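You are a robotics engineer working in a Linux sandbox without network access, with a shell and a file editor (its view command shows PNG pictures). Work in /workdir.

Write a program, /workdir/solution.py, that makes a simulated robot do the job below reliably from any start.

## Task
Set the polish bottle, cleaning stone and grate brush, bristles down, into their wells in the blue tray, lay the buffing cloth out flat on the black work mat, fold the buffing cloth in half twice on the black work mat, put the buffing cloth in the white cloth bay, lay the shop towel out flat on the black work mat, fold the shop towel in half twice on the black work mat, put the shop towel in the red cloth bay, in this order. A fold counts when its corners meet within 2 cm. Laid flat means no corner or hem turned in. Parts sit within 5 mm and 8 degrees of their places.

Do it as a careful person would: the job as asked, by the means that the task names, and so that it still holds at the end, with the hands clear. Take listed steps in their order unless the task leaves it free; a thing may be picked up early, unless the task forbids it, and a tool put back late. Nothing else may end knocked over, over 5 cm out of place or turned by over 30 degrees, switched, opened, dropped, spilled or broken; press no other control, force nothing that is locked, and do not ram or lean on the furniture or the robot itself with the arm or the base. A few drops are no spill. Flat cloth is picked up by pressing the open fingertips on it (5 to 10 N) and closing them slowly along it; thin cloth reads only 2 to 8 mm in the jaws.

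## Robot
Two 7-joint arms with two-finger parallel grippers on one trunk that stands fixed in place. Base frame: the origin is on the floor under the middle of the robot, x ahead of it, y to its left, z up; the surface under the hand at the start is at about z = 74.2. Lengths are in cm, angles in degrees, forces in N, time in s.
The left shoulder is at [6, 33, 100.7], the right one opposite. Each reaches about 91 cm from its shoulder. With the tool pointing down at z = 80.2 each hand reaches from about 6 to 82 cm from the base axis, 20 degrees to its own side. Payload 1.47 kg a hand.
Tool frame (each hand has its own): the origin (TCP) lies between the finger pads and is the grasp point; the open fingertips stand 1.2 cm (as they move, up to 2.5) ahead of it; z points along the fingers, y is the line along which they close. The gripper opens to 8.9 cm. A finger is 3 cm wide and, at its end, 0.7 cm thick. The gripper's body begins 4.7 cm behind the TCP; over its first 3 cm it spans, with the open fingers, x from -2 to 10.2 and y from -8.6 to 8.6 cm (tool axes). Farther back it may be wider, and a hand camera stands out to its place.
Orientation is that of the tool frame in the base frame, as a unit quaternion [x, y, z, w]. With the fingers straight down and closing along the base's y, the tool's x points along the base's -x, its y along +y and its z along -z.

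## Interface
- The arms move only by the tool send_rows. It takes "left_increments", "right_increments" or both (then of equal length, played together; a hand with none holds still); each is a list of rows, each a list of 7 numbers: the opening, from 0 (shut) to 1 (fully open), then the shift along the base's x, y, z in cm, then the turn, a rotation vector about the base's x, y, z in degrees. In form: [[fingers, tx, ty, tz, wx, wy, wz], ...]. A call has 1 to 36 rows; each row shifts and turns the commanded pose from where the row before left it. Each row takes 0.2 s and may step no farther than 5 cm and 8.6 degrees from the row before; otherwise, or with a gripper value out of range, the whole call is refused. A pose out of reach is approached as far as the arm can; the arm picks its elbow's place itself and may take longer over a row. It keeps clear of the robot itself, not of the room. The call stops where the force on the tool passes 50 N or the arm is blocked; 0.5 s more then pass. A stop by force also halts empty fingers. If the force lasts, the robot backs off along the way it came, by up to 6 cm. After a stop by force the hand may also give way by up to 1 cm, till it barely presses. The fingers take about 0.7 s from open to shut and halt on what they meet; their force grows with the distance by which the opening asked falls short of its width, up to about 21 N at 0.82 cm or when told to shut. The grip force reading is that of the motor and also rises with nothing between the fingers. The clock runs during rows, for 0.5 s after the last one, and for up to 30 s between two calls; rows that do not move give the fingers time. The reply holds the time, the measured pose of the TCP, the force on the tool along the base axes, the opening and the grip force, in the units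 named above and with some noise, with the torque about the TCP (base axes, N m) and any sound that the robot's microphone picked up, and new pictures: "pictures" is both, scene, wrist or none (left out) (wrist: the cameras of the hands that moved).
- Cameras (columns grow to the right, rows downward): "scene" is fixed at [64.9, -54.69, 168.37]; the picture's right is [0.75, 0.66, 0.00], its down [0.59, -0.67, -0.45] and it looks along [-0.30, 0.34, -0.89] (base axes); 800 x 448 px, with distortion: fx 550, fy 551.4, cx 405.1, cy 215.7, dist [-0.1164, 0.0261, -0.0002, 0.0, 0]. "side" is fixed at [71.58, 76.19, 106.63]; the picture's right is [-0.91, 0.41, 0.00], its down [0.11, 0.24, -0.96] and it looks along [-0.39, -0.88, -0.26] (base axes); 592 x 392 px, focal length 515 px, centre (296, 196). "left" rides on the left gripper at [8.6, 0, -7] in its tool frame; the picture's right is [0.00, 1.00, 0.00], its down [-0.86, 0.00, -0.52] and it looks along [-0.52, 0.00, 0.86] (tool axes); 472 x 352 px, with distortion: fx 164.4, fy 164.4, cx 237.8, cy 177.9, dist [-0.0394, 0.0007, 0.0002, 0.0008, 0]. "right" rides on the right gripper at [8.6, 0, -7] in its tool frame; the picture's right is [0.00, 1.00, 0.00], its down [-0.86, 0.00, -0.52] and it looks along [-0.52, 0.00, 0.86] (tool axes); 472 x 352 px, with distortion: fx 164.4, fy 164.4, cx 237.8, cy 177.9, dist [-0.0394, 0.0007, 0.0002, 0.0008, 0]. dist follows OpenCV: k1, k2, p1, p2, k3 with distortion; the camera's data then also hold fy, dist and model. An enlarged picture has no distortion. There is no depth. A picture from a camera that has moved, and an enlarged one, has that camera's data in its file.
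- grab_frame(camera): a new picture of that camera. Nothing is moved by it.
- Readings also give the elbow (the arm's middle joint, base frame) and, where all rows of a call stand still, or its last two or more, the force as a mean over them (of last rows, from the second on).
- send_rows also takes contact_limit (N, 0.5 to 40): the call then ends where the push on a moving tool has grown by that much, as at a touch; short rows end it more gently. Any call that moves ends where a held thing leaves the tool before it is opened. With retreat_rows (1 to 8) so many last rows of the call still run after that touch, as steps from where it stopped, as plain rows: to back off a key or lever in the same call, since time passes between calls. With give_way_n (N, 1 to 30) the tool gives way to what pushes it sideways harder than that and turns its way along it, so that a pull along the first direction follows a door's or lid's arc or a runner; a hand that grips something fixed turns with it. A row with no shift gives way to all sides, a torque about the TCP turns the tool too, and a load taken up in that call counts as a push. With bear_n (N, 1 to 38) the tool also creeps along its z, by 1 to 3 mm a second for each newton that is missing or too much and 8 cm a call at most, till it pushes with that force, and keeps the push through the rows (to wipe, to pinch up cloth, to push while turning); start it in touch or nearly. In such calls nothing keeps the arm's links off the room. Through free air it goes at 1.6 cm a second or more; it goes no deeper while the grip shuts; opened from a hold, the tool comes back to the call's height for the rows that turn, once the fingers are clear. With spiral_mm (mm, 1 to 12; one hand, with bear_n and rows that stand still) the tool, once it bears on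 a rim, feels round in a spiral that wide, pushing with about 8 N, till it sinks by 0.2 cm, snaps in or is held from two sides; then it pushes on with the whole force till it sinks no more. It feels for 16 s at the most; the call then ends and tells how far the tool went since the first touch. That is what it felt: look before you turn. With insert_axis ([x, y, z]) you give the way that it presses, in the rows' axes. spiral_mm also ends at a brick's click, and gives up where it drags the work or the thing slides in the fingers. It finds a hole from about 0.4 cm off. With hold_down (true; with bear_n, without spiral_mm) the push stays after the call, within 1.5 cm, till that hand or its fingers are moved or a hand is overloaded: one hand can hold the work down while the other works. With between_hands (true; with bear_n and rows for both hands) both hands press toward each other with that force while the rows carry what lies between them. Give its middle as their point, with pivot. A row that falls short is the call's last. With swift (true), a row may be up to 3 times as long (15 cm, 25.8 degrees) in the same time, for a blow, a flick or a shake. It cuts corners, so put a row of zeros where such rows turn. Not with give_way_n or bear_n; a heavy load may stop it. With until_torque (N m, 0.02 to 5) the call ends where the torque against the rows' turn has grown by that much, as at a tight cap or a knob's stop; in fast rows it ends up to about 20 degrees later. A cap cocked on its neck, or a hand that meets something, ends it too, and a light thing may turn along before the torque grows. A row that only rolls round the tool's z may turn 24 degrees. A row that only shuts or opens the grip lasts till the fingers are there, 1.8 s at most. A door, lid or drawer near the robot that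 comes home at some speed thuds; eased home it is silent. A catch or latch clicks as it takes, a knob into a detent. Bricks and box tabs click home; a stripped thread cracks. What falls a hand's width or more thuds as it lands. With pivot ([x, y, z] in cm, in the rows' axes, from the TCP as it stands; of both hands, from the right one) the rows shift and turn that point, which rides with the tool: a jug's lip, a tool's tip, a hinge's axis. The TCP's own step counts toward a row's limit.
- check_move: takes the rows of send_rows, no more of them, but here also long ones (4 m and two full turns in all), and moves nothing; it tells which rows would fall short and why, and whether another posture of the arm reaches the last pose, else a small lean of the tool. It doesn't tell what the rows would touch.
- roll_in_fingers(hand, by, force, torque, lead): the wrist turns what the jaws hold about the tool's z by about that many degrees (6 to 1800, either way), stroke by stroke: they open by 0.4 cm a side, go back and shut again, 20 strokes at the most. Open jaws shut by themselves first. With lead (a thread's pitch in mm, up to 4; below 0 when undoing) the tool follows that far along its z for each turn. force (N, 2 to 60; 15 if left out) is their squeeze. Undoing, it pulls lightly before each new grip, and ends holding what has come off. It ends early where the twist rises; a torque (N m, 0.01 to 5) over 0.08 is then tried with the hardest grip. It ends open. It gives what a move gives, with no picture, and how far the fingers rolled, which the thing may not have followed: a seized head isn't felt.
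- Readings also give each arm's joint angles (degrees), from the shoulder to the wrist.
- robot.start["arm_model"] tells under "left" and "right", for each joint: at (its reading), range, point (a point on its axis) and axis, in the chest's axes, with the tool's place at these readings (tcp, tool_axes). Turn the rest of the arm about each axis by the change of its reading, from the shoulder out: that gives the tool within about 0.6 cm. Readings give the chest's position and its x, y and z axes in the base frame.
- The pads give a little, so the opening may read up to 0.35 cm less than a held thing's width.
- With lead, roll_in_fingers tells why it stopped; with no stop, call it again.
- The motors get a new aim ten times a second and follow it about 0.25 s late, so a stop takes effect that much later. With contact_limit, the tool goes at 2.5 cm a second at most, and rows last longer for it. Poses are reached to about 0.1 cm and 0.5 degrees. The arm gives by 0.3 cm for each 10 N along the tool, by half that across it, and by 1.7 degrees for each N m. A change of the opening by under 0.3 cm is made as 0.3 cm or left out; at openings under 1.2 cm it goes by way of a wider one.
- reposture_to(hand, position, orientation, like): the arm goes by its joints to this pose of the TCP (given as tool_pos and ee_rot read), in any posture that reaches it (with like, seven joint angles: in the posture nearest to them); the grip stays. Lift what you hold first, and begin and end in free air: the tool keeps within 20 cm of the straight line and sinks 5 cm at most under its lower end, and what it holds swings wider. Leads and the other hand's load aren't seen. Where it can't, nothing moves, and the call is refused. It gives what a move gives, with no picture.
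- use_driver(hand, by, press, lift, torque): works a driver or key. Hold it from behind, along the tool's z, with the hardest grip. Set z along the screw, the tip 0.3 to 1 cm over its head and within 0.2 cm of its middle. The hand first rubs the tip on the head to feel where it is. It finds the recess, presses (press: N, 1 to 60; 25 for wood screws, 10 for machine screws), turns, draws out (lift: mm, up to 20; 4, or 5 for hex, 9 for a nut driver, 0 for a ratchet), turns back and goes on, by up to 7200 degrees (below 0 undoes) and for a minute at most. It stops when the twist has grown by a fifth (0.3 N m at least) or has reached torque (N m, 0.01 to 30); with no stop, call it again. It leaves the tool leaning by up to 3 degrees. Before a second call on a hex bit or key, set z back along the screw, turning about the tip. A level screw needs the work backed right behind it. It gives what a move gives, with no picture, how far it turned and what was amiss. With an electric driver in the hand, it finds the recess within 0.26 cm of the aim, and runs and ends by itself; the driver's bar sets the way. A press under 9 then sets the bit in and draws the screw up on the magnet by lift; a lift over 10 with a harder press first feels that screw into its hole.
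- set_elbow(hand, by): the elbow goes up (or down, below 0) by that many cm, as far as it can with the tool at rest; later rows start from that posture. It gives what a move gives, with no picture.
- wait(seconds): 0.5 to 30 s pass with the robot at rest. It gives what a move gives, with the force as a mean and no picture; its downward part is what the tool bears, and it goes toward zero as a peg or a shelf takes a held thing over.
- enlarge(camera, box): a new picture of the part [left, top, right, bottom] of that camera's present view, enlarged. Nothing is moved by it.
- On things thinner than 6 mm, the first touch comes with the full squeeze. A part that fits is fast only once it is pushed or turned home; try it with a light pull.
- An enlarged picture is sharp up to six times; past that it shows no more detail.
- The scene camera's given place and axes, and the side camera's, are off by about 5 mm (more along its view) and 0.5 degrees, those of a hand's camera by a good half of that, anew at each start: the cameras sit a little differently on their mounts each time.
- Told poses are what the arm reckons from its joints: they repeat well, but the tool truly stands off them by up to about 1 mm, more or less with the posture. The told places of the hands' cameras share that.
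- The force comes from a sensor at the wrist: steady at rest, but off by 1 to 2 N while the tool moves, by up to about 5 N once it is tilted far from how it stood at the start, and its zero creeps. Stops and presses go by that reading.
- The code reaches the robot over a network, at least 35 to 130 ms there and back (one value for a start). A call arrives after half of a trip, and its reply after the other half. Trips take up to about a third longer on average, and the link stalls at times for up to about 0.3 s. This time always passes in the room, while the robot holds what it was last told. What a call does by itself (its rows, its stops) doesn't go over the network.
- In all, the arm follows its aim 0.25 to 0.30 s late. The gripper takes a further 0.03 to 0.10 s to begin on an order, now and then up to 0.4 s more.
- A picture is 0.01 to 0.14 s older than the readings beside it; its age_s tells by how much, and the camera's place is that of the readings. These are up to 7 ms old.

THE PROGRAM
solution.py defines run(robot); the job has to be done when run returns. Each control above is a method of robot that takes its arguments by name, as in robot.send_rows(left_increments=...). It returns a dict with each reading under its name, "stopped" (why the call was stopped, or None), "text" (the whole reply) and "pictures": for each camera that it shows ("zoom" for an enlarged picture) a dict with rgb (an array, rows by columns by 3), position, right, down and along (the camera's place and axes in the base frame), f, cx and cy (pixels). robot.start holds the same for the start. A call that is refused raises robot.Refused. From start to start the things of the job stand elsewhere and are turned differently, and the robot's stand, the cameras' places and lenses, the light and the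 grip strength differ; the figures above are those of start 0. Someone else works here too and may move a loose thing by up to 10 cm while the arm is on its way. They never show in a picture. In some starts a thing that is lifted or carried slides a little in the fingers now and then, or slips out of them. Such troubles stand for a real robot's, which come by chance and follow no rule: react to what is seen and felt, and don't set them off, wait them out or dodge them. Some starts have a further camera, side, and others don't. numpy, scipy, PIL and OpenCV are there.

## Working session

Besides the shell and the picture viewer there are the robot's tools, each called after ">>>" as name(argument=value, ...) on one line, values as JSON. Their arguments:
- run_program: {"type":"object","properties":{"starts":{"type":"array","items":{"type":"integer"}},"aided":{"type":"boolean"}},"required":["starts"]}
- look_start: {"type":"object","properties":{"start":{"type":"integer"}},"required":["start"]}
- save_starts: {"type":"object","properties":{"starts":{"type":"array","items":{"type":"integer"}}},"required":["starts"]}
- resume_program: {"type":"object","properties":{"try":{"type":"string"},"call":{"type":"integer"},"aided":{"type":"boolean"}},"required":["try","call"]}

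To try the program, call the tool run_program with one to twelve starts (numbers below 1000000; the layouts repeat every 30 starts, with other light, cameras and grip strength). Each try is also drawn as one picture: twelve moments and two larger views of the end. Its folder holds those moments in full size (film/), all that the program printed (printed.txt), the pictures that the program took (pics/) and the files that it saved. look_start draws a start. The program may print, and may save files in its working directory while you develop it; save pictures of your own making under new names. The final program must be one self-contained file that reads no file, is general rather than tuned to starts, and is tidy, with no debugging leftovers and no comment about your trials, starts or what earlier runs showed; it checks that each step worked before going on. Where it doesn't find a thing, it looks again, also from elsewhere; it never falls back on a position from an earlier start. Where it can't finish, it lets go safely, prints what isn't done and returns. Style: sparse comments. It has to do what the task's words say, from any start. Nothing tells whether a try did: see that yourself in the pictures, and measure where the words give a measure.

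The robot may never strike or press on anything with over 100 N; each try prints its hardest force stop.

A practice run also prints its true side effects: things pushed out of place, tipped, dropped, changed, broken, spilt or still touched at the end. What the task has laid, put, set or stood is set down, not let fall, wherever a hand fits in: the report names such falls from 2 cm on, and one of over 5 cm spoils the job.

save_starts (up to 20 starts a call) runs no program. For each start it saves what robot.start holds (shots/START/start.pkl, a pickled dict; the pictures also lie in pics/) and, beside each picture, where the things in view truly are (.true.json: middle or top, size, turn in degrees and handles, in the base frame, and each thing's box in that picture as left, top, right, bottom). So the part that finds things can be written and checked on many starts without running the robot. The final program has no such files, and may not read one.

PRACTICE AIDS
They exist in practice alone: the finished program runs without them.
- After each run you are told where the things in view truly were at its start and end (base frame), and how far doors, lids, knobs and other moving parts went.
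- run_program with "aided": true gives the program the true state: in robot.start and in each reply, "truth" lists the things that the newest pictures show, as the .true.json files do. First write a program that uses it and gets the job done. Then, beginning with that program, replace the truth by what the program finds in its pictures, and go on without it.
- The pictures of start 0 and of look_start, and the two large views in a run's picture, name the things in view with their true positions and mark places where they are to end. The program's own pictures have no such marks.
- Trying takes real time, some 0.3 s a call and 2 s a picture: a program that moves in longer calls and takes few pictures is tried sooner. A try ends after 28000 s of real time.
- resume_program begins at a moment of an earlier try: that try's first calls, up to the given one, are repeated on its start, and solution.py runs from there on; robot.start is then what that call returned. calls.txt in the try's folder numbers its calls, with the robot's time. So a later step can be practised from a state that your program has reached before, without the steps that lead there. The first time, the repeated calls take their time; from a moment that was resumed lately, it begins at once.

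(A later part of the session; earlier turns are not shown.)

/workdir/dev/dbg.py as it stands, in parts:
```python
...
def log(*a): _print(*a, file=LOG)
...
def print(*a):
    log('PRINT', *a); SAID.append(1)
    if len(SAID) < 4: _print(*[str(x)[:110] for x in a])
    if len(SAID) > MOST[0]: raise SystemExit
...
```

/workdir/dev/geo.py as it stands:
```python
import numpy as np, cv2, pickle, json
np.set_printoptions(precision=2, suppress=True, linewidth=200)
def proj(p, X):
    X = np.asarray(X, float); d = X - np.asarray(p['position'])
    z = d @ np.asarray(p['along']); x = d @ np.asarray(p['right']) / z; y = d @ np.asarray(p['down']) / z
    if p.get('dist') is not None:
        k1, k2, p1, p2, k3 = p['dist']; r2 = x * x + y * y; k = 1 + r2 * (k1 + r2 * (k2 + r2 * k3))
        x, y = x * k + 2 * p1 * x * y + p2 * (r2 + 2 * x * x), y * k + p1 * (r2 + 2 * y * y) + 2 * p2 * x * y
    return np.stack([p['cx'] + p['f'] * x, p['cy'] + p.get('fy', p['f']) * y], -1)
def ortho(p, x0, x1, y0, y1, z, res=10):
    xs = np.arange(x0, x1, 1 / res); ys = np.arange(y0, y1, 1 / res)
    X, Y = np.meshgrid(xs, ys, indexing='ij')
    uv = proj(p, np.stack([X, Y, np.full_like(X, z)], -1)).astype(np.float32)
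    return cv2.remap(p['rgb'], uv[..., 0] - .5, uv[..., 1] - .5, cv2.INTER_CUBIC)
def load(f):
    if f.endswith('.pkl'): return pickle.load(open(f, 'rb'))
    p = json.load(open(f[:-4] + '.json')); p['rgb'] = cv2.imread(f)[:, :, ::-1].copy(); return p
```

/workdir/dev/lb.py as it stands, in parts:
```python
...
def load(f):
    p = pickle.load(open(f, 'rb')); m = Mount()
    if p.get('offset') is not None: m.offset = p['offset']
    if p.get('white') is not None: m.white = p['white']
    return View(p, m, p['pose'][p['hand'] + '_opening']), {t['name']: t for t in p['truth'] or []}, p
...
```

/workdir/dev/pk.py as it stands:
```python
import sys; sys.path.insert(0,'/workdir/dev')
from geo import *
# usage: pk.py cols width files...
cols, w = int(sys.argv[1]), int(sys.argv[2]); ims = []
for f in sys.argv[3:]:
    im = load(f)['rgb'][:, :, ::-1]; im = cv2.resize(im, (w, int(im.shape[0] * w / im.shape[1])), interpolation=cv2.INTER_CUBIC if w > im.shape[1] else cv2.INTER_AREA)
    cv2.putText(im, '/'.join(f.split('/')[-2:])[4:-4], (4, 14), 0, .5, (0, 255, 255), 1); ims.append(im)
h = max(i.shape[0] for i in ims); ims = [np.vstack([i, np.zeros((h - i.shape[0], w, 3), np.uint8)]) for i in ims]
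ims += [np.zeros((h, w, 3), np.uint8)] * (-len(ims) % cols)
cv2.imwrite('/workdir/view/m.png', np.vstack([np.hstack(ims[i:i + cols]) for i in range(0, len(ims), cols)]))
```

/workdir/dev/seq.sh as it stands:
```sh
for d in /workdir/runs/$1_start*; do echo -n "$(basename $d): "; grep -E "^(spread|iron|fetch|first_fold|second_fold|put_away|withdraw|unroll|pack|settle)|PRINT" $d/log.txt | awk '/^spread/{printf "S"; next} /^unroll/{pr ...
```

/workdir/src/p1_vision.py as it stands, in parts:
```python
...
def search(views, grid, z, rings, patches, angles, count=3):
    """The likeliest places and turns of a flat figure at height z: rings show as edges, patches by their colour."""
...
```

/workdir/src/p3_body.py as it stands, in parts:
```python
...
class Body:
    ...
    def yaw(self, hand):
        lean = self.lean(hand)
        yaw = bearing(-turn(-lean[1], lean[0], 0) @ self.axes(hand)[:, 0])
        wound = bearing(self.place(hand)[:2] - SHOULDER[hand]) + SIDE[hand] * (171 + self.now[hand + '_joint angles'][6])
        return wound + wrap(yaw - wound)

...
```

```bash
cd /workdir; sh dev/seq.sh 116; python3 dev/f2.py towel 116; python3 dev/tb.py 116 green v,fold1,right,unbrushed,fold2,closed,bay,P; python3 dev/tb.py 116 yellow fold1,right,fold2,closed,bay,P; python3 dev/fs.py towel 116
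```

```text
116_start0:  | Si12Ps | fSiSi12Ps
116_start1:  | Si12P | fSi12!w2Ps
116_start10:  | Si12Ps | ffSuuiSi12!w2Ps
116_start11:  | ffSi12Ps | ffffSi12!w2P
116_start14:  | Si12P!wPs | ffffSi12!w2!w2P
116_start15:  | Si12P!wPs | fffSi12!w2P
116_start2:  | fSi12Ps | ffffSi12!w2P
116_start3:  | ffSi12Ps | ffffSuiSi12!w2P
116_start4:  | Si12!w2!w2!w2!w2!w2P!w!
116_start7:  | Si12Ps | fSSi12P
116_start8:  | Si12Ps | fSi1!w12!w2Ps
116_start9:  | Si12Ps | fffSSSuiiSui12Ps
116_0  b1.9 top-bot [-3,0,12] z1 1 F[-27,55] op0.83 0.26 | pinch c1[-9,1,-14] c2[-16,2,-12] dc3[-2,-2] in1.2 | lift c1[-6,0,-14] c2[-14,0,-15] dc3[0,-5] | end c1[4,9] c2[2,14] dc3[-4,-4] 1.6
116_1  b2.2 top-bot [5,-6,12] z1 2 F[-62,188] op0.62 0.23 | pinch c1[-19,-7,-25] c2[-14,2,-11] dc3[0,0] in1.1 | lift c1[-5,-32,-54] c2[-10,1,-14] dc3[1,0] | FAIL
116_10 b2.2 top-bot [0,-1,11] z1 6 F[-41,67] op0.79 0.2 | pinch c1[-11,-11,-26] c2[-18,1,-13] dc3[-10,-12] in1.3 | lift c1[18,-27,-55] c2[-16,0,-16] dc3[-14,-16] | FAIL
116_11 b2.2 top-bot [0,-2,12] z1 2 F[-52,97] op0.7 0.18 | pinch c1[-18,-8,-25] c2[-22,10,-26] dc3[-11,-14] in1.1 | lift c1[-1,-33,-54] c2[-13,-5,-37] dc3[-12,-17] | FAIL
116_14 b1.9 top-bot [3,-6,11] z1 2 F[-7,68] op0.53 0.2 | pinch c1[-17,-7,-25] c2[-16,3,-20] dc3[-1,-3] in0.7 | lift c1[-4,-28,-51] c2[-11,0,-22] dc3[-3,-6] | FAIL
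116_15 b2.2 top-bot [2,-8,11] z1 2 F[-50,144] op0.48 0.19 | pinch c1[-15,-6,-26] c2[-13,3,-14] dc3[-7,-10] in0.7 | lift c1[-3,-28,-52] c2[-10,1,-17] dc3[-12,-15] | FAIL
116_2  b1.9 top-bot [1,-6,12] z1 2 F[-23,47] op0.59 0.24 | pinch c1[-16,-6,-27] c2[-14,2,-22] dc3[-1,-1] in0.8 | lift c1[-1,-28,-51] c2[-10,0,-24] dc3[-1,-1] | FAIL
116_3  b2.2 top-bot [0,-2,13] z1 3 F[-57,131] op0.64 0.2 | pinch c1[-14,-7,-27] c2[-15,2,-15] dc3[-15,-18] in1.1 | lift c1[10,-30,-55] c2[-12,1,-17] dc3[-16,-19] | FAIL
116_7  b1.9 top-bot [-2,-1,12] z1 2 F[-37,73] op0.81 0.22 | pinch c1[-10,1,-13] c2[-16,2,-13] dc3[-2,-3] in1.1 | lift c1[-7,-1,-15] c2[-13,1,-17] dc3[0,-5] | end c1[-1,10] c2[-3,11] dc3[-5,-4] 1.2
116_8  b2.2 top-bot [-3,0,12] z1 3 F[-119,457] op0.44 0.21 | pinch c1[-12,-9,-26] c2[-13,2,-14] dc3[-6,-9] in1.5 | lift c1[16,-32,-57] c2[-10,0,-17] dc3[-10,-14] | FAIL
116_9  b2.2 top-bot [-5,0,15] z1 1 F[-45,62] op0.83 0.23 | pinch c1[-9,1,-16] c2[-24,0,-10] dc3[0,0] in1.5 | lift c1[-5,0,-17] c2[-21,0,-14] dc3[6,-3] | end c1[8,21] c2[-2,21] dc3[4,3] 2.3
 0 6,1.9 1:[-0.3,0.0,1.2][0.4,0.3,1.2] R0.26 unb(-1,-3,5|-1,9,-1|0,-1)1.3 fol(-4,9,3|-2,14,-2|0,-1)1.6 C0.38 bay(-3,-17,9|-4,-3,2|1,-5)1.9
 1 6,2.2 1:[0.5,-0.6,1.2][0.0,-0.1,1.2] R0.23 !a layer has stayed on the ma! 1:[0.3,0.5,1.1][0.1,-0.1,1.2] R0.23 unb(-4,0,5|-6,16,-2|4,-5)2.5 fol(-8,13,4|-6,18,-2|4,-5)2.7 C0.55 bay(-9,-25,8|-25,-27,0|7,-7)3.9
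 2 6,1.9 1:[0.1,-0.6,1.2][0.1,-0.2,1.1] R0.24 !a layer has stayed on the ma! 1:[-0.8,0.2,0.3][0.1,-0.3,1.1] R0.2 unb(-13,-11,6|-7,4,-1|7,-11)2.2 fol(-16,2,2|-8,8,-2|7,-11)2.7 C0.32 bay(-113,-3,17|-113,12,6|-14,15)11.4
 3 6,2.2 1:[0.0,-0.2,1.3][0.0,0.0,1.1] R0.2 !a layer has stayed on the ma! 1:[-1.9,-0.1,0.2][-1.7,-2.0,0.7] R0.92 unb(-28,-3,9|-10,13,0|17,-21)4.9 fol(-30,17,4|-18,32,-2|17,-20)6.3 C0.44 bay(-61,-31,-9|-70,-11,-13|-15,-15)7.2
 4 8,2.2
 7 6,1.9 1:[-0.2,-0.1,1.2][0.2,0.3,1.1] R0.22 unb(4,-2,5|3,7,0|3,-2)1.0 fol(1,10,0|3,11,-2|4,-1)1.2 C0.22 C0.22 bay(-124,10,7|-126,27,0|-28,20)12.9
 8 8,2.2 !the cloth is not where it wa! 1:[-0.3,0.0,1.2][0.1,0.3,1.1] R0.21 !a layer has stayed on the ma! 1:[-2.5,0.9,-0.2][-0.9,-1.1,1.1] R0.83 unb(-24,14,4|-7,29,-2|10,-12)4.6 fol(-17,25,5|-7,32,-2|10,-9)4.6 C0.47 bay(-8,-33,7|-23,-36,0|1,-9)4.3
 9 6,2.2 1:[-0.5,0.0,1.5][0.1,0.2,1.1] R0.23 unb(0,-2,7|6,5,0|-4,3)1.2 fol(-8,21,2|2,21,-2|-5,5)2.3 C0.39 bay(2,-19,8|-22,-10,0|-7,-10)2.7
10 8,2.2 1:[0.0,-0.1,1.1][-0.2,-0.1,1.1] R0.2 !a layer has stayed on the ma! 1:[-3.2,0.1,0.2][-1.6,-1.8,0.5] R0.24 unb(-32,7,8|4,-2,0|16,-18)5.4 fol(-29,33,4|-6,32,-2|16,-18)6.8 C0.33 bay(-62,9,34|-110,39,32|-35,5)12.1
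11 8,2.2 1:[0.0,-0.2,1.2][0.3,0.3,1.1] R0.18 !a layer has stayed on the ma! 1:[-0.5,-0.7,0.7][-0.9,-1.4,1.1] R0.3 unb(-17,10,2|-10,27,-2|18,-24)5.9 fol(-17,34,1|-19,49,-2|19,-23)8.2 C0.48 bay(-97,8,16|-109,2,-3|5,23)11.6
14 6,1.9 1:[0.3,-0.6,1.1][-0.1,-0.2,1.2] R0.2 !a layer has stayed on the ma! 1:[-0.3,-0.2,0.5][-0.4,-0.9,1.2] R0.2 !a layer has stayed on the ma! 1:[-0.8,-0.4,0.8][-1.2,-1.6,0.8] R0.26 unb(-17,4,3|-13,22,-2|19,-27)5.9 fol(-14,47,0|-12,55,-2|19,-26)8.7 C0.2 C0.26 bay(-133,-18,-8|-130,-15,-9|-17,5)13.4
15 6,2.2 1:[0.2,-0.8,1.1][-0.3,-0.2,1.2] R0.19 !a layer has stayed on the ma! 1:[-1.1,0.8,0.1][-1.5,-1.8,0.7] R0.29 unb(-17,10,5|-7,28,-2|14,-18)5.2 fol(-16,18,4|-6,29,-2|15,-18)5.3 C0.48 bay(-146,-7,5|-171,9,-1|-33,17)17.1
 0 1:[-0.1,0.1,1.2][0.5,-0.2,1.1] R0.35 fol(12,-8,16|5,6,9|-2,-5)2.2 C0.26 bay(-59,-11,-2|-1,14,6|1,-9)6.4
 1 1:[-0.3,0.2,1.2][0.4,-0.2,1.2] R0.35 fol(-1,-5,14|5,-2,10|-3,-4)1.5 C0.23 bay(3,47,24|-11,81,27|-41,28)8.6
 2 1:[-0.5,0.4,1.2][0.6,0.1,1.2] R0.36 fol(-8,0,12|-2,7,7|-6,0)1.4 C0.32 bay(-21,-13,-2|9,-11,-2|1,-11)3.0
 3 1:[-0.3,0.4,1.2][0.4,-0.1,1.2] R0.4 fol(-5,-8,17|2,-1,10|-4,0)1.9 C0.32 bay(-6,-27,-2|13,-3,-2|23,-16)3.1
 4 1:[-0.2,0.6,1.5][0.1,0.1,1.1] R0.38 !the cloth is not where it wa! 1:[-1.3,0.2,0.9][-1.0,-1.0,1.1] R0.24 !the two layers are not both! 1:[-1.2,0.1,2.6][-1.0,-1.0,1.1] R0.24 !the two layers are not both! 1:[-1.3,-0.7,3.4][-1.0,-1.0,1.1] R0.24 !the two layers are not both! 1:[-0.6,-0.6,3.6][-1.0,-1.0,1.1] R0.77 !a layer has stayed on the ma! 1:[-1.0,-1.1,3.2][-1.0,-1.0,1.1] R0.88 fol(-111,-111,16|5,22,8|14,-10)17.7 !the cloth is not where it wa! !PRINT oth.name} is not folde!
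 7 1:[-0.4,0.5,1.2][0.9,0.0,1.2] R0.37 fol(14,-3,13|11,8,8|-5,-2)2.2 C0.41 bay(14,-11,-2|31,-19,-2|8,-30)3.6
 8 1:[-0.3,0.4,1.2][0.8,-0.1,1.2] R0.39 fol(-5,-4,15|3,-1,10|-7,-3)1.6 C0.23 bay(-8,-12,0|-29,2,14|6,-14)4.1
 9 1:[-0.4,0.2,1.2][0.6,-0.2,1.1] R0.36 fol(1,-5,13|8,-1,8|-4,-1)1.4 C0.31 bay(14,-25,-3|11,-5,-2|14,-14)2.9
10 1:[-0.2,0.3,1.2][0.3,-0.1,1.2] R0.35 fol(-6,-5,15|5,4,11|-2,-2)1.7 C0.24 bay(-15,-24,-2|3,8,-1|6,-9)3.7
11 1:[-0.4,0.4,1.2][0.7,0.0,0.9] R0.37 fol(1,-5,13|8,-3,9|-4,-2)1.4 C0.33 bay(-2,-21,0|4,-5,0|8,-12)2.1
14 1:[-0.4,0.3,1.2][0.8,0.0,1.1] R0.36 fol(-1,-9,15|3,2,11|-5,-3)1.8 !the cloth is not where it wa! fol(-1,-9,15|3,2,11|-5,-3)1.8 C0.33 bay(-4,-15,0|-20,5,0|4,-11)2.9
15 1:[-0.1,0.3,1.2][0.2,-0.2,1.2] R0.35 fol(3,-9,14|5,2,10|1,-6)1.7 !the cloth is not where it wa! fol(3,-9,14|5,2,10|1,-6)1.7 C0.24 bay(2,-8,-2|18,-8,-2|1,-9)2.0
116_start10  f2 grip x   6.0 off edge   2.0 yaw -15 reach 71.5 z 76.58 F [1.3, -0.3, 6.5] op [0.24, 0.73] half 11.67 pre 28.5 21.3 -> ang  -0.5 sides 28.9 26.5 top 77.3
116_start8   f1 grip x  16.5 off edge   2.1 yaw -12 reach 69.3 z 76.59 F [2.3, -0.4, 5.5] op [0.23, 0.23] half 11.34 pre 28.2 21.2 -> ang   2.3 sides 28.8 26.7 top 75.8
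116_start0   f1 grip x  16.7 off edge   2.2 yaw -19 reach 65.5 z 76.54 F [0.7, -0.1, 5.4] op [0.26, 0.26] half 12.09 pre 27.9 21.5 -> ang  -1.0 sides 27.2 26.4 top 75.7
116_start9   f3 grip x   5.6 off edge   2.2 yaw -23 reach 71.9 z 76.69 F [0.6, -0.6, 6.5] op [0.23, 0.23] half 11.31 pre 22.2 27.9 -> ang   3.1 sides 25.1 27.6 top 76.6
116_start7   f1 grip x  14.3 off edge   2.3 yaw -16 reach 71.7 z 76.58 F [1.4, 0.0, 5.2] op [0.22, 0.22] half 12.35 pre 27.7 21.4 -> ang   0.6 sides 27.1 26.8 top 75.6
116_start3   f4 grip x  -0.3 off edge   2.3 yaw -30 reach 71.1 z 76.71 F [1.1, -0.7, 5.5] op [0.24, 0.88] half 11.6 pre 21.1 21.9 -> ang   2.5 sides 27.1 26.9 top 75.7
116_start2   f4 grip x   4.3 off edge   2.4 yaw  -2 reach 71.3 z 76.60 F [1.5, -0.2, 5.5] op [0.24, 0.24] half 12.42 pre 27.9 21.7 -> ang  -2.9 sides 27.4 26.4 top 75.4
116_start11  f4 grip x   0.1 off edge   2.6 yaw   0 reach 71.6 z 76.67 F [1.3, -0.1, 5.8] op [0.22, 0.22] half 12.23 pre 23.4 21.5 -> ang  -2.9 sides 27.3 26.3 top 75.6
116_start15  f3 grip x   9.5 off edge   3.5 yaw  -6 reach 71.6 z 76.55 F [1.2, -0.2, 5.7] op [0.24, 0.24] half 12.24 pre 27.6 25.2 -> ang  -2.7 sides 27.5 26.0 top 75.7
116_start1   f1 grip x  14.7 off edge   4.1 yaw  -9 reach 72.2 z 76.56 F [0.9, 0.2, 5.4] op [0.23, 0.23] half 12.31 pre 27.6 21.6 -> ang  -1.0 sides 27.2 26.9 top 75.4
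116_start14  f4 grip x   6.5 off edge   6.6 yaw   3 reach 71.7 z 76.60 F [1.3, 0.3, 5.6] op [0.23, 0.23] half 12.34 pre 27.8 21.6 -> ang  -1.5 sides 27.4 27.0 top 75.7
```

```bash
cd /workdir; for d in runs/116_start*; do echo -n "${d#runs/}: "; awk '/^lift_packet/{on=1} on&&/look right/{n=$1} on&&/RESULT   hook closed/{printf "C%s ", $5} on&&/RESULT   behind/{printf "%s behind %s/%s ", n, $3, $4} /RESULT [a-z]* over/{printf "%s max %s | ", $2, $(NF-2); on=0}' $d/log.txt; echo; done; grep -h "RESULT yellow \(fold2\|scooped\|over\|bay\)" runs/116_start[01]/log.txt;  grep -h "RESULT green \(fold2\|scooped\|over\|bay\)" runs/116_start7/log.txt
```

```text
116_start0: C0.26 #186 behind 0.0/120 yellow max 5.2 | C0.38 #358 behind 0.0/120 green max 2.3 | 
116_start1: C0.23 #177 behind 97.19999694824219/120 yellow max 10.0 | C0.55 #330 behind 0.0/120 green max 4.9 | 
116_start10: C0.24 #181 behind 0.0/120 yellow max 4.7 | C0.33 #400 behind 30.399999618530273/120 green max 15.8 | 
116_start11: C0.33 #193 behind 0.0/120 yellow max 3.1 | C0.48 #385 behind 0.0/120 green max 13.2 | 
116_start14: C0.33 #198 behind 0.0/120 yellow max 3.6 | C0.2 C0.26 #416 behind 3.200000047683716/120 green max 16.4 | 
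116_start15: C0.24 #195 behind 0.0/120 yellow max 2.5 | C0.48 #376 behind 40.0/120 green max 17.5 | 
116_start2: C0.32 #182 behind 0.0/120 yellow max 2.9 | C0.32 #367 behind 91.30000305175781/120 green max 14.8 | 
116_start3: C0.32 #192 behind 0.0/120 yellow max 4.2 | C0.44 #415 behind 28.5/120 green max 15.5 | 
116_start4: 
116_start7: C0.41 #175 behind 0.0/120 yellow max 3.2 | C0.22 C0.22 #340 behind 88.69999694824219/120 green max 13.3 | 
116_start8: C0.23 #180 behind 0.0/120 yellow max 5.0 | C0.47 #371 behind 0.0/120 green max 3.2 | 
116_start9: C0.31 #174 behind 0.0/120 yellow max 3.3 | C0.39 #423 behind 0.0/120 green max 3.7 | 
RESULT yellow fold2 #151 c0 [28.4,5.5,74.3] rel [[-1.2,-0.8,1.6],[-0.5,0.6,0.9],[0.2,-0.5,0.1]] max 2.2 xy 1.6
RESULT yellow scooped #183 c0 [28.4,5.5,74.3] rel [[-0.9,-0.8,1.4],[-1.0,0.5,0.9],[0.1,-0.6,0.1]] max 1.8 xy 1.6
RESULT yellow over #190 c0 [39.4,-50.9,88.9] rel [[3.8,2.8,-1.0],[3.8,2.5,-2.5],[1.8,0.7,0.8]] max 5.2 xy 4.7
RESULT yellow bay #194 c0 [24.6,-49.8,74.6] rel [[1.1,5.9,-0.2],[-1.4,0.1,0.6],[0.9,-0.1,0.0]] max 6.4 xy 6.3
RESULT yellow fold2 #152 c0 [28.4,15.5,74.3] rel [[0.1,-0.5,1.4],[-0.5,-0.2,1.0],[0.3,-0.4,0.2]] max 1.5 xy 0.8
RESULT yellow scooped #174 c0 [28.4,15.5,74.3] rel [[0.9,-0.5,1.2],[-0.7,-0.2,1.0],[0.3,-0.4,0.1]] max 1.6 xy 1.6
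RESULT yellow over #182 c0 [42.7,-32.1,80.6] rel [[-2.9,-5.0,8.2],[-5.1,-5.4,5.2],[-2.7,0.4,0.3]] max 10.0 xy 7.4
RESULT yellow bay #186 c0 [29.7,-36.7,74.4] rel [[-4.7,-0.3,2.4],[-8.1,1.1,2.7],[-2.8,4.1,0.1]] max 8.6 xy 8.2
RESULT green fold2 #308 c0 [34.1,5.2,74.3] rel [[-0.1,1.0,0.0],[-0.3,1.1,-0.2],[-0.4,-0.1,0.1]] max 1.2 xy 1.2
RESULT green scooped #337 c0 [34.1,5.2,74.3] rel [[0.1,0.8,0.2],[-1.2,0.8,-0.1],[-1.4,-0.4,0.1]] max 1.9 xy 1.9
RESULT green over #344 c0 [58.2,-41.8,80.9] rel [[1.4,-8.6,9.7],[0.5,-8.9,8.0],[0.9,0.3,-0.2]] max 13.3 xy 9.2
RESULT green bay #349 c0 [63.5,-38.2,74.5] rel [[1.0,-12.4,0.7],[2.7,-12.6,0.0],[2.0,-2.8,0.0]] max 12.9 xy 12.9
```

```bash
cd /workdir; ls runs/116_start1/v1[5-7]*.pkl runs/116_start7/v3[0-4]*.pkl | tr '\n' ' '; grep -n -A20 "^lift_packet" runs/116_start1/log.txt | head -21 | cut -c1-170; grep -n -A30 "^lift_packet" runs/116_start7/log.txt | tail -31 | cut -c1-170
```

```text
runs/116_start1/v151.pkl runs/116_start1/v152.pkl runs/116_start1/v155.pkl runs/116_start1/v156.pkl runs/116_start1/v158.pkl runs/116_start1/v160.pkl runs/116_start1/v162.pkl runs/116_start1/v174.pkl runs/116_start1/v177.pkl runs/116_start7/v303.pkl runs/116_start7/v307.pkl runs/116_start7/v308.pkl runs/116_start7/v311.pkl runs/116_start7/v312.pkl runs/116_start7/v314.pkl runs/116_start7/v316.pkl runs/116_start7/v318.pkl runs/116_start7/v337.pkl runs/116_start7/v340.pkl runs/116_start7/v344.pkl runs/116_start7/v349.pkl 380:lift_packet ([area 187 corners [[26.6, 1.6], [41.6, 1.7], [42.6, 14.9], [27.9, 15.4]] sides [14.95 13.28 14.64 13.8 ] gaps [0.63 0.75 1.21 0.68]])
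381-aim ([area 187 corners [[26.6, 1.6], [41.6, 1.7], [42.6, 14.9], [27.9, 15.4]] sides [14.95 13.28 14.64 13.8 ] gaps [0.63 0.75 1.21 0.68]] )
382-   #161 t298.9 send  r [40.64  8.2  85.95] F[-0.2, 0.2, -0.1] op 0.0 gf 19.3 ey -22 j7 -35 J[46, 20, 4, 110, -2] 
383-   #162 look right
384- -> aim {right:[[41.99  7.92] yaw -95]}
385-   #163 t301.4 send  r [42.08  7.93 77.94] F[0.2, -0.1, -0.3] op 4.52 gf 0.1 ey -19 j7 -52 J[32, 48, 9, 80, 17] 
386-   #164 t304.6 send  l [26.81  8.93 86.02] F[0.3, 0.2, -0.1] op 2.38 gf 0.0 ey 36 j7 41 J[40, -20, 9, 156, 5] 
387-   #165 t306.4 send  l [31.16  8.6  77.74] F[-0.3, 0.0, 1.8] op 0.0 gf 20.3 ey 30 j7 69 J[25, -2, 18, 160, -31] 
388-   #166 t307.4 send {'bear_n': 3, 'hold_down': True} l [31.01  8.64 77.66] F[-0.5, 0.2, 0.5] op 0.0 gf 20.7 ey 30 j7 70 J[25, -2, 18, 160, -31] 
389-   #167 t308.6 send {'bear_n': 12, 'hold_down': True} l [31.24  8.53 77.18] F[-3.6, 0.4, 6.4] op 0.0 gf 20.5 ey 30 j7 75 J[24, 0, 18, 159, -38] 
390-scoop ([[41.99  7.92] yaw -95])
391-   #168 t312.9 send  r [40.89  8.19 77.25] F[-0.5, 0.0, 0.1] op 1.29 gf 0.2 ey -19 j7 -53 J[32, 48, 10, 82, 18] 
392-   #169 t314.2 send  r [41.38  8.   76.85] F[-3.0, 0.3, 1.9] op 0.35 gf 5.2 ey -19 j7 -52 J[32, 49, 10, 81, 18] 
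393-   #170 t315.0 send  r [41.38  8.   76.85] F[-3.0, 0.2, 2.0] op 0.35 gf 4.7 ey -19 j7 -52 J[32, 49, 10, 81, 18] 
394-   #171 t316.6 send  r [41.54  7.88 76.86] F[0.1, -0.2, 1.3] op 0.74 gf 0.1 ey -19 j7 -52 J[32, 48, 10, 82, 17] 
395-   #172 t317.6 send  r [41.39  8.   76.92] F[-1.8, 0.3, 2.9] op 0.23 gf 17.9 ey -19 j7 -52 J[32, 48, 10, 81, 17] 
396-RESULT   hook closed op 0.23 0.0 gf 17.9
397-   #173 t319.6 send  l [24.86 19.03 88.09] F[0.1, 0.2, -0.4] op 0.0 gf 20.2 ey 43 j7 32 J[36, -45, 0, 169, 0] 
398-TAG 
399-   #174 look right
400-      true [[28.4,15.5,74.3],[29.3,15.0,75.5],[27.7,15.3,75.3],[28.7,15.1,74.4]] d [1.6 1.6 1.4 0.5 1.2 1.3] open 0.25 top 77.1
651:lift_packet ([area 193 corners [[32.6, -8.2], [48.5, -6.3], [47.2, 6.7], [33.3, 6.5]] sides [15.95 13.08 13.84 14.67] gaps [0.75 0.9  0.96 0.36]])
652-aim ([area 193 corners [[32.6, -8.2], [48.5, -6.3], [47.2, 6.7], [33.3, 6.5]] sides [15.95 13.08 13.84 14.67] gaps [0.75 0.9  0.96 0.36]] )
653-   #317 t538.5 send  r [46.5   1.8  86.07] F[0.7, -0.4, -0.4] op 0.0 gf 20.8 ey -25 j7 -52 J[28, 20, 14, 111, -6] 
654-   #318 look right
655- -> aim {right:[[47.67  1.23] yaw -85]}
656-   #319 t541.0 send  r [47.78  1.19 77.9 ] F[0.8, -0.2, -0.5] op 4.48 gf 0.1 ey -21 j7 -61 J[23, 54, 15, 70, 4] 
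657-   #320 t544.6 send  l [32.16 -0.61 85.96] F[0.1, -0.1, 0.3] op 2.44 gf 0.1 ey 29 j7 60 J[14, 1, 38, 135, -1] 
658-   #321 t546.4 repo {'hand': 'left', 'position': [32.16, -0.61, 85.96], 'orientation': [0.998, 0.063, 0.003, 0.0], 'like': [-52.10495852035766, 0.7101756763512217, 0.
659-   #322 t548.2 send  l [36.57 -0.15 77.6 ] F[0.0, 1.1, 0.6] op 0.0 gf 21.8 ey 26 j7 89 J[20, 16, 28, 136, -39] 
660-   #323 t549.2 send {'bear_n': 3, 'hold_down': True} l [36.66 -0.18 77.38] F[-0.1, 0.9, 1.2] op 0.0 gf 22.3 ey 26 j7 89 J[20, 17, 28, 136, -40] 
661-   #324 t550.3 send {'bear_n': 12, 'hold_down': True} l [36.69 -0.28 77.2 ] F[-4.4, 4.6, 12.4] op 0.0 gf 21.6 ey 26 j7 90 J[21, 17, 27, 136, -40] 
662-scoop ([[47.67  1.23] yaw -85])
663-   #325 t554.5 send  r [46.72  1.23 77.12] F[0.7, -0.5, 1.2] op 1.26 gf 0.1 ey -21 j7 -61 J[23, 53, 16, 73, 4] 
664-   #326 t555.8 send  r [47.07  1.25 76.9 ] F[-1.5, 0.1, 3.0] op 0.33 gf 5.5 ey -21 j7 -61 J[22, 54, 16, 72, 5] 
665-   #327 t556.6 send  r [47.07  1.25 76.9 ] F[-1.5, 0.2, 2.9] op 0.33 gf 6.3 ey -21 j7 -61 J[22, 54, 16, 72, 5] 
666-   #328 t557.4 send  r [47.16  1.22 76.87] F[-0.6, 0.0, 2.3] op 0.63 gf 0.1 ey -21 j7 -61 J[22, 54, 16, 72, 5] 
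667-   #329 t558.4 send  r [47.05  1.24 76.94] F[-1.8, -0.7, 3.7] op 0.22 gf 25.1 ey -21 j7 -61 J[22, 54, 16, 72, 5] 
668-RESULT   hook closed op 0.22 0.0 gf 25.1
669-   #330 t560.7 send  r [48.28  1.23 77.75] F[0.6, -0.2, -0.4] op 4.51 gf 0.1 ey -21 j7 -61 J[23, 55, 16, 68, 4] 
670-   #331 t564.9 send  r [46.18  1.04 77.13] F[0.2, 0.1, 0.4] op 1.26 gf 0.1 ey -22 j7 -61 J[22, 52, 16, 76, 4] 
671-   #332 t566.2 send  r [46.56  1.08 76.86] F[-0.3, -0.9, 1.9] op 0.33 gf 6.3 ey -22 j7 -61 J[22, 53, 16, 74, 4] 
672-   #333 t567.0 send  r [46.56  1.08 76.86] F[-0.4, -0.9, 1.9] op 0.33 gf 6.0 ey -22 j7 -61 J[22, 53, 16, 74, 4] 
673-   #334 t568.3 send  r [46.61  1.12 76.81] F[0.0, -1.0, 2.2] op 0.63 gf 0.2 ey -22 j7 -61 J[22, 53, 16, 74, 4] 
674-   #335 t569.2 send  r [46.51  1.14 76.89] F[-2.7, -1.9, 5.2] op 0.22 gf 26.0 ey -22 j7 -61 J[22, 53, 16, 74, 4] 
675-RESULT   hook closed op 0.22 0.0 gf 26.0
676-   #336 t571.2 send  l [28.53  8.92 87.91] F[-0.3, 0.4, 0.1] op 0.0 gf 21.7 ey 33 j7 44 J[20, -22, 28, 152, 13] 
677-TAG 
678-   #337 look right
679-      true [[34.1,5.2,74.3],[34.2,6.0,74.5],[32.9,6.0,74.2],[32.7,4.8,74.4]] d [0.8 1.3 1.2 1.5 1.4 1.9] open 0.27 top 76.9
680-RESULT green scooped #337 c0 [34.1,5.2,74.3] rel [[0.1,0.8,0.2],[-1.2,0.8,-0.1],[-1.4,-0.4,0.1]] max 1.9 xy 1.9
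681-   #338 t573.8 send  l [41.98 37.97 98.05] F[0.0, 0.2, 0.6] op 0.0 gf 22.2 ey 34 j7 -4 J[2, -21, -9, 135, -4] 
```

```bash
cd /workdir; python3 dev/pk.py 3 472 runs/116_start1/v162.pkl runs/116_start1/v174.pkl runs/116_start1/v177.pkl runs/116_start7/v318.pkl runs/116_start7/v337.pkl runs/116_start7/v340.pkl runs/116_start11/v1[78]*.pkl 2>&1 | head; ls runs/116_start11/v1[7-9]*.pkl; python3 dev/pk.py 3 472 runs/116_start1/v162.pkl runs/116_start1/v174.pkl runs/116_start1/v177.pkl runs/116_start7/v318.pkl runs/116_start7/v337.pkl runs/116_start7/v340.pkl $(ls runs/116_start11/v1[7-9]*.pkl | grep -B2 v193)
```

```text
runs/116_start11/v170.pkl
runs/116_start11/v173.pkl
runs/116_start11/v174.pkl
runs/116_start11/v176.pkl
runs/116_start11/v179.pkl
runs/116_start11/v181.pkl
runs/116_start11/v190.pkl
runs/116_start11/v193.pkl
runs/116_start11/v198.pkl
```

View /workdir/view/m.png

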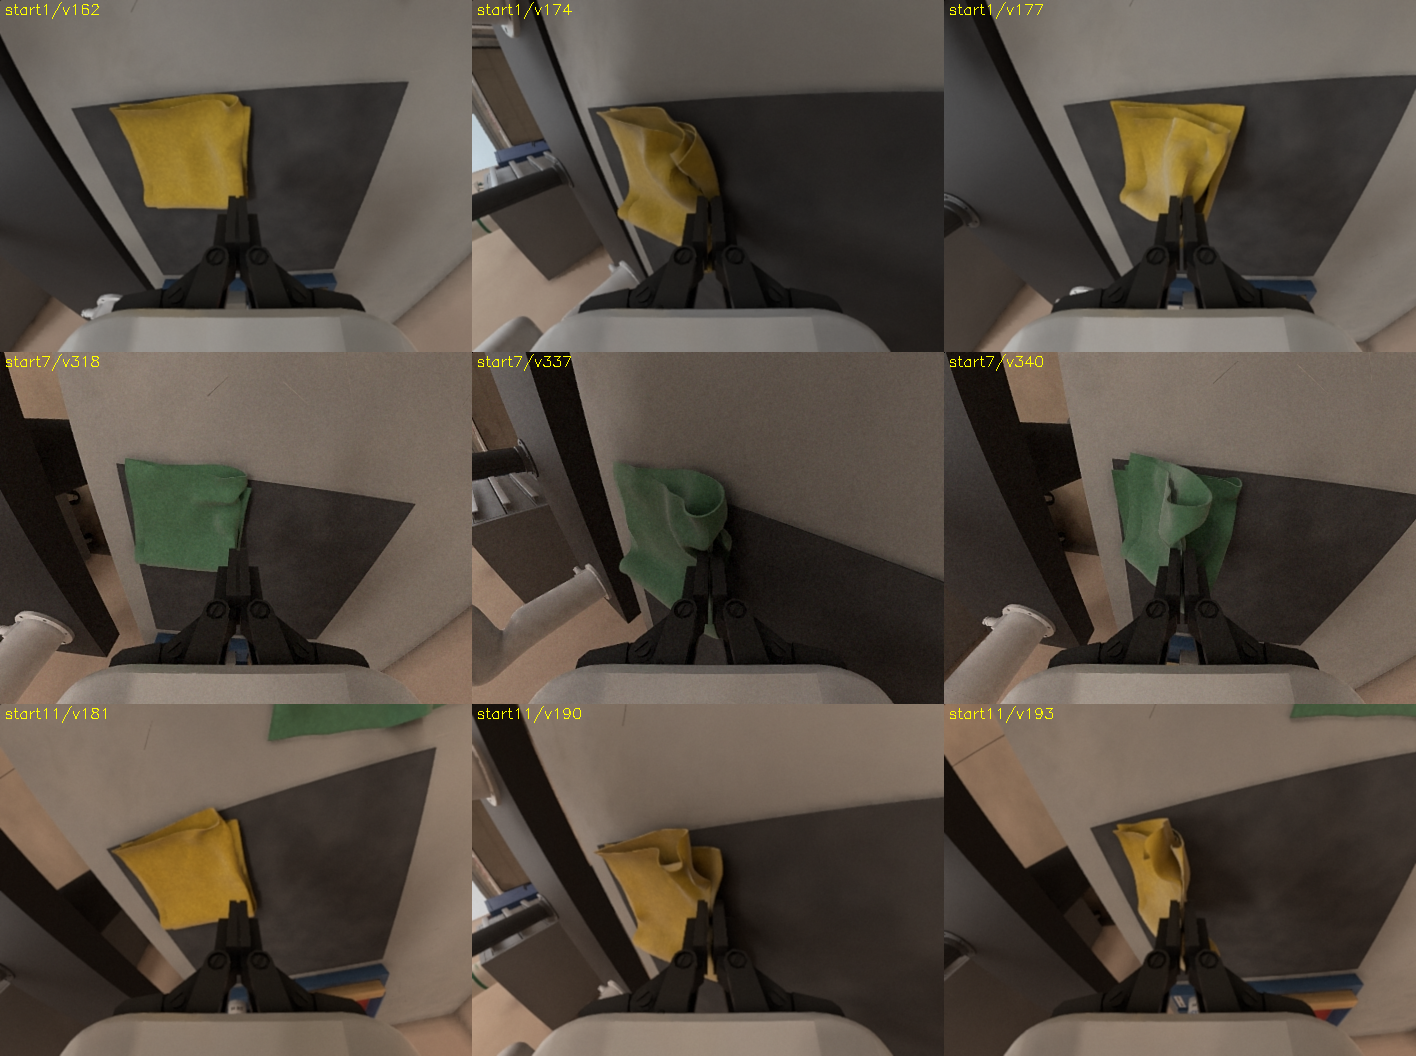

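```bash
cd /workdir; cat > dev/sc.py <<'E'
import sys,re,glob,ast,pickle,numpy as np
from scipy.spatial.transform import Rotation as R
rows=[]
for d in sorted(sum((glob.glob(f'/workdir/runs/{r}_start*') for r in sys.argv[1:]),[])):
    L=open(d+'/log.txt').read().split('\n'); st=0
    for i,l in enumerate(L):
        if ' fold2 ' in l and l.startswith('RESULT'): f2=l.split()[-3]; tint=l.split()[1]
        if l.startswith('lift_packet'): sd=re.search(r'sides \[(.*?)\]',l).group(1).split()
        if l.startswith('scoop'): st=1; ops=[]; m=re.search(r'\[(.*?)\] F(\[.*?\])',L[i+1].split(' r ')[1]); z=m.group(1).split()[2]; F=m.group(2); yaw=l.split()[-1]; m=re.search(r'F(\[.*?\]) op ([\d.]+) gf ([\d.]+)',L[i+2]); first=m.groups(); beh=''
        if st and 'hook closed' in l: ops.append(l.split()[4])
        if st and ' scooped ' in l:
            p=pickle.load(open(d+'/v%03d.pkl'%int(l.split()[3][1:]),'rb'))['pose']; a=R.from_quat(p['right_ee_rot']).as_matrix(); lean=np.degrees(np.arccos(-a[2,2]))
        if st and 'behind' in l: beh=l.split()[2][:3]
        if st and ' over ' in l: over=l.split()[-3]
        if st and ' bay ' in l and l.startswith('RESULT'):
            rows.append((tint,lean,f"{d.split('/')[-1]:12} {tint:6} lean {lean:.0f} yaw {yaw[:-2]:5} z {z} F {F:18} first {first[0]:18} {first[1]} {first[2]:4} C {ops} f2 {f2} behind {beh} over {over} bay {l.split()[-3]}")); st=0
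for r in sorted(rows): print(r[2].replace("'",""))
E
python3 dev/sc.py 115 116; python3 dev/tb.py 104 yellow fold2,closed,bay;  python3 dev/tb.py 104 green fold2,closed,bay
```

```text
116_start11  green  lean 25 yaw -108  z 77.21 F [2.5, -3.1, -0.5]  first [-2.1, -0.5, 3.1]  0.48 27.9 C [0.48] f2 8.2 behind 0.0 over 13.2 bay 11.6
116_start9   green  lean 25 yaw -102  z 77.23 F [0.1, -0.2, -0.4]  first [-3.6, -0.2, 3.4]  0.39 27.7 C [0.39] f2 2.3 behind 0.0 over 3.7 bay 2.7
115_start25  green  lean 25 yaw -101  z 77.25 F [0.1, 0.3, -0.1]   first [-1.2, 0.1, 0.7]   0.48 3.3  C [0.37] f2 1.3 behind  over 3.5 bay 2.6
115_start11  green  lean 25 yaw -104  z 77.28 F [1.9, -1.6, -0.4]  first [-2.6, -0.7, 3.8]  0.48 27.8 C [0.48] f2 3.4 behind  over 6.4 bay 3.5
116_start3   green  lean 25 yaw -109  z 77.12 F [-0.8, 0.2, 0.4]   first [-2.2, 0.5, 1.8]   0.56 6.5  C [0.44] f2 6.3 behind 28. over 15.5 bay 7.2
116_start10  green  lean 30 yaw -99   z 77.15 F [-0.3, -0.2, 1.0]  first [-2.2, -0.9, 6.3]  0.33 27.9 C [0.33] f2 6.8 behind 30. over 15.8 bay 12.1
115_start2   green  lean 30 yaw -101  z 77.12 F [-0.3, 0.2, 0.2]   first [-0.4, 0.3, -0.2]  0.68 14.2 C [0.68] f2 4.6 behind  over 15.7 bay 13.9
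115_start9   green  lean 31 yaw -98   z 77.24 F [-0.1, 0.2, -0.4]  first [-3.4, -1.1, 2.2]  0.6 18.1 C [0.6] f2 2.9 behind  over 3.2 bay 2.8
116_start2   green  lean 33 yaw -98   z 77.21 F [-0.3, 0.2, 0.0]   first [-3.3, 1.0, 1.8]   0.41 5.3  C [0.32] f2 2.7 behind 91. over 14.8 bay 11.4
116_start15  green  lean 33 yaw -93   z 77.18 F [-0.1, 0.7, 0.4]   first [-1.3, 0.5, 3.1]   0.48 18.2 C [0.48] f2 5.3 behind 40. over 17.5 bay 17.1
116_start14  green  lean 33 yaw -96   z 77.29 F [0.1, 0.6, 0.5]    first [0.4, 0.5, 1.9]    0.2 27.8 C [0.2, 0.26] f2 8.7 behind 3.2 over 16.4 bay 13.4
116_start8   green  lean 35 yaw -89   z 77.09 F [-0.3, -0.3, 0.1]  first [-4.1, -2.4, 5.6]  0.47 22.2 C [0.47] f2 4.6 behind 0.0 over 3.2 bay 4.3
116_start0   green  lean 35 yaw -93   z 77.32 F [0.0, -0.3, 0.5]   first [-1.3, 1.0, 3.4]   0.38 6.0  C [0.38] f2 1.6 behind 0.0 over 2.3 bay 1.9
115_start0   green  lean 35 yaw -93   z 77.3 F [-0.2, 0.0, 0.4]   first [-0.5, -0.3, 3.5]  0.35 20.6 C [0.35] f2 2.1 behind  over 3.0 bay 2.6
115_start5   green  lean 35 yaw -92   z 77.19 F [0.1, 0.5, -0.1]   first [-1.8, 0.7, 0.3]   0.57 5.8  C [0.34] f2 2.7 behind  over 3.5 bay 2.8
116_start7   green  lean 35 yaw -85   z 77.12 F [0.7, -0.5, 1.2]   first [-1.5, 0.1, 3.0]   0.33 5.5  C [0.22, 0.22] f2 1.2 behind 88. over 13.3 bay 12.9
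115_start1   green  lean 35 yaw -92   z 77.16 F [0.0, 0.5, 0.3]    first [-2.0, 0.4, 1.0]   0.27 3.9  C [0.2] f2 1.8 behind  over 14.3 bay 9.8
116_start1   green  lean 35 yaw -93   z 77.08 F [0.0, 0.2, 0.1]    first [-2.4, 0.4, 1.8]   0.7 23.3 C [0.55] f2 2.7 behind 0.0 over 4.9 bay 3.9
115_start3   yellow lean 25 yaw -102  z 77.28 F [3.9, -2.1, 0.1]   first [2.2, 0.2, 1.7]    0.4 5.3  C [0.32] f2 1.8 behind  over 3.6 bay 3.4
115_start25  yellow lean 27 yaw -104  z 77.38 F [2.6, -1.1, -0.1]  first [0.0, 1.1, 4.1]    0.37 20.6 C [0.37] f2 1.4 behind  over 3.2 bay 2.9
116_start2   yellow lean 27 yaw -100  z 77.3 F [0.4, 0.8, -0.1]   first [-2.7, 0.5, 0.9]   0.44 7.1  C [0.32] f2 1.4 behind 0.0 over 2.9 bay 3.0
116_start3   yellow lean 29 yaw -103  z 77.38 F [2.8, -2.3, 0.0]   first [-1.5, 1.0, 1.9]   0.4 7.7  C [0.32] f2 1.9 behind 0.0 over 4.2 bay 3.1
115_start11  yellow lean 29 yaw -107  z 77.42 F [2.6, -2.7, 0.3]   first [-0.1, 0.4, 3.1]   0.37 7.0  C [0.37] f2 1.6 behind  over 5.3 bay 4.0
116_start11  yellow lean 29 yaw -103  z 77.27 F [0.1, -0.3, 0.1]   first [-5.8, 0.0, 6.4]   0.33 28.3 C [0.33] f2 1.4 behind 0.0 over 3.1 bay 2.1
115_start2   yellow lean 30 yaw -98   z 77.22 F [-0.3, 0.3, -0.3]  first [-3.9, 0.2, 4.7]   0.36 28.3 C [0.36] f2 1.3 behind  over 2.6 bay 2.8
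116_start9   yellow lean 31 yaw -99   z 77.28 F [0.3, 0.0, 0.2]    first [-2.5, 0.4, 2.5]   0.39 9.4  C [0.31] f2 1.4 behind 0.0 over 3.3 bay 2.9
115_start10  yellow lean 31 yaw -93   z 77.37 F [1.0, -0.2, 0.5]   first [0.2, -0.5, 2.5]   0.29 11.8 C [0.29] f2 1.4 behind  over 2.7 bay 2.3
115_start9   yellow lean 31 yaw -98   z 77.3 F [0.6, 0.5, 0.9]    first [-2.2, 0.4, 2.9]   0.39 7.6  C [0.31] f2 1.5 behind  over 4.6 bay 2.9
116_start15  yellow lean 32 yaw -89   z 77.25 F [0.0, 0.7, 0.1]    first [-0.1, 0.2, 2.8]   0.32 3.9  C [0.24] f2 1.7 behind 0.0 over 2.5 bay 2.0
116_start10  yellow lean 33 yaw -93   z 77.27 F [0.4, -0.6, 0.4]   first [-0.1, -0.2, 0.9]  0.33 7.5  C [0.24] f2 1.7 behind 0.0 over 4.7 bay 3.7
115_start15  yellow lean 35 yaw -94   z 77.15 F [0.0, 0.8, 0.0]    first [-0.6, 0.7, 4.0]   0.19 27.9 C [0.19] f2 1.8 behind  over 5.4 bay 5.4
116_start14  yellow lean 35 yaw -97   z 77.28 F [0.1, 0.3, 0.0]    first [-0.9, 0.9, 2.0]   0.4 7.6  C [0.33] f2 1.8 behind 0.0 over 3.6 bay 2.9
116_start0   yellow lean 35 yaw -82   z 77.03 F [-0.3, -0.3, 1.4]  first [-0.1, -0.8, 4.1]  0.35 8.7  C [0.26] f2 2.2 behind 0.0 over 5.2 bay 6.4
115_start0   yellow lean 35 yaw -94   z 77.33 F [-0.4, -0.2, 0.5]  first [1.1, -0.8, 5.5]   0.32 4.9  C [0.26] f2 1.7 behind  over 3.2 bay 2.7
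116_start1   yellow lean 35 yaw -95   z 77.25 F [-0.5, 0.0, 0.1]   first [-3.0, 0.3, 1.9]   0.35 5.2  C [0.23] f2 1.5 behind 97. over 10.0 bay 8.6
115_start1   yellow lean 35 yaw -95   z 77.03 F [-0.8, 0.1, 0.0]   first [-3.0, 0.8, 0.5]   0.27 9.3  C [0.23] f2 1.6 behind  over 3.2 bay 2.4
116_start8   yellow lean 35 yaw -96   z 77.22 F [0.4, -0.5, 0.9]   first [-1.6, -2.2, 5.3]  0.23 3.3  C [0.23] f2 1.6 behind 0.0 over 5.0 bay 4.1
115_start14  yellow lean 35 yaw -91   z 77.26 F [0.2, 0.5, 0.3]    first [-1.7, 0.1, 3.0]   0.26 8.4  C [0.23] f2 1.5 behind  over 2.9 bay 2.6
116_start7   yellow lean 35 yaw -79   z 77.04 F [-0.5, -0.5, 0.0]  first [-2.4, -0.9, 1.2]  0.48 6.0  C [0.41] f2 2.2 behind 0.0 over 3.2 bay 3.6
115_start5   yellow lean 35 yaw -95   z 77.25 F [0.2, 0.9, 0.1]    first [-3.1, 0.6, 1.5]   0.34 8.3  C [0.27] f2 1.5 behind  over 2.6 bay 2.9
 0 fol(1,-10,12|3,0,10|-2,-3)1.6 C0.35 bay(33,-26,-1|2,-16,0|6,-3)4.2
 2 fol(-4,-1,14|0,12,8|-4,-19)3.2 C0.41 bay(45,-25,-3|24,6,-2|12,2)5.2
 3 fol(-4,-3,13|0,4,5|-6,-2)1.4 C0.36 bay(21,-22,-16|14,-7,-1|8,-5)3.4
 4 fol(-3,1,14|4,8,10|-4,-3)1.6 C0.24 bay(22,-7,-21|20,16,-21|6,10)3.3
 6
 8 fol(-3,-10,12|4,4,4|-1,-6)1.8 C0.36 bay(18,-21,0|7,-7,0|4,-7)2.8
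 9 fol(4,-3,13|4,10,4|-4,-6)1.8 C0.36 bay(29,-35,-8|25,-7,-3|12,-8)4.6
12 fol(1,-4,14|4,6,4|-3,0)1.5 C0.32 bay(33,-39,-1|15,-3,0|3,-1)5.1
14 fol(-5,-4,16|3,5,8|-3,-2)1.7 C0.23 bay(38,-8,-9|26,10,-8|9,10)4.0
17 fol(7,-11,16|4,3,7|4,-8)2.1 C0.36 bay(48,-26,-7|16,-8,-7|3,-9)5.5
18 fol(3,-8,15|7,5,10|-1,-4)1.7 C0.28 bay(4,-25,-1|-9,-8,-1|-4,-4)2.5
25 fol(-4,-5,13|6,-2,8|2,1)1.4 C0.33 bay(23,-17,0|21,0,0|4,2)2.9
 0 fol(-1,8,7|3,12,0|6,-6)1.9 C0.64 bay(-9,-17,8|-9,-2,3|3,-9)2.1
 2 fol(-2,1,5|-9,18,-2|4,-1)2.4 C0.41 bay(-12,-18,5|-14,7,0|-3,2)2.6
 3 fol(-3,0,5|-3,4,2|-5,3)0.6 C0.44 bay(-1,-24,9|-1,-16,0|-9,2)2.8
 4 fol(-3,-12,8|7,-7,0|-3,-2)1.5 C0.73 C0.38 bay(3,-34,10|10,-25,0|-14,-1)3.7
 6
 8 fol(-6,12,6|-2,8,-1|3,-4)1.8 C0.36 bay(5,-20,7|-8,12,0|11,-14)3.5
 9 fol(-8,2,6|-14,20,0|-3,-1)2.4 C0.36 bay(-4,-25,7|-10,1,11|5,-4)2.7
12 fol(1,3,5|1,11,1|-5,1)1.2 C0.49 bay(-8,-17,8|-14,1,4|-11,0)2.0
14 fol(-1,-5,5|-1,0,2|-7,3)1.0 C0.73 C0.76 C0.43 bay(3,-30,9|3,-19,0|-18,1)3.8
17 fol(-8,6,5|-9,5,0|-5,2)1.1 C0.36 bay(-23,-6,5|-46,25,0|-15,0)5.2
18
25 fol(-6,-9,7|2,1,2|-3,3)1.4 C0.44 fol(-1,-15,8|-1,-1,2|-10,12)2.9 C0.44 bay(-10,-26,10|-2,-15,0|-17,6)3.3
```

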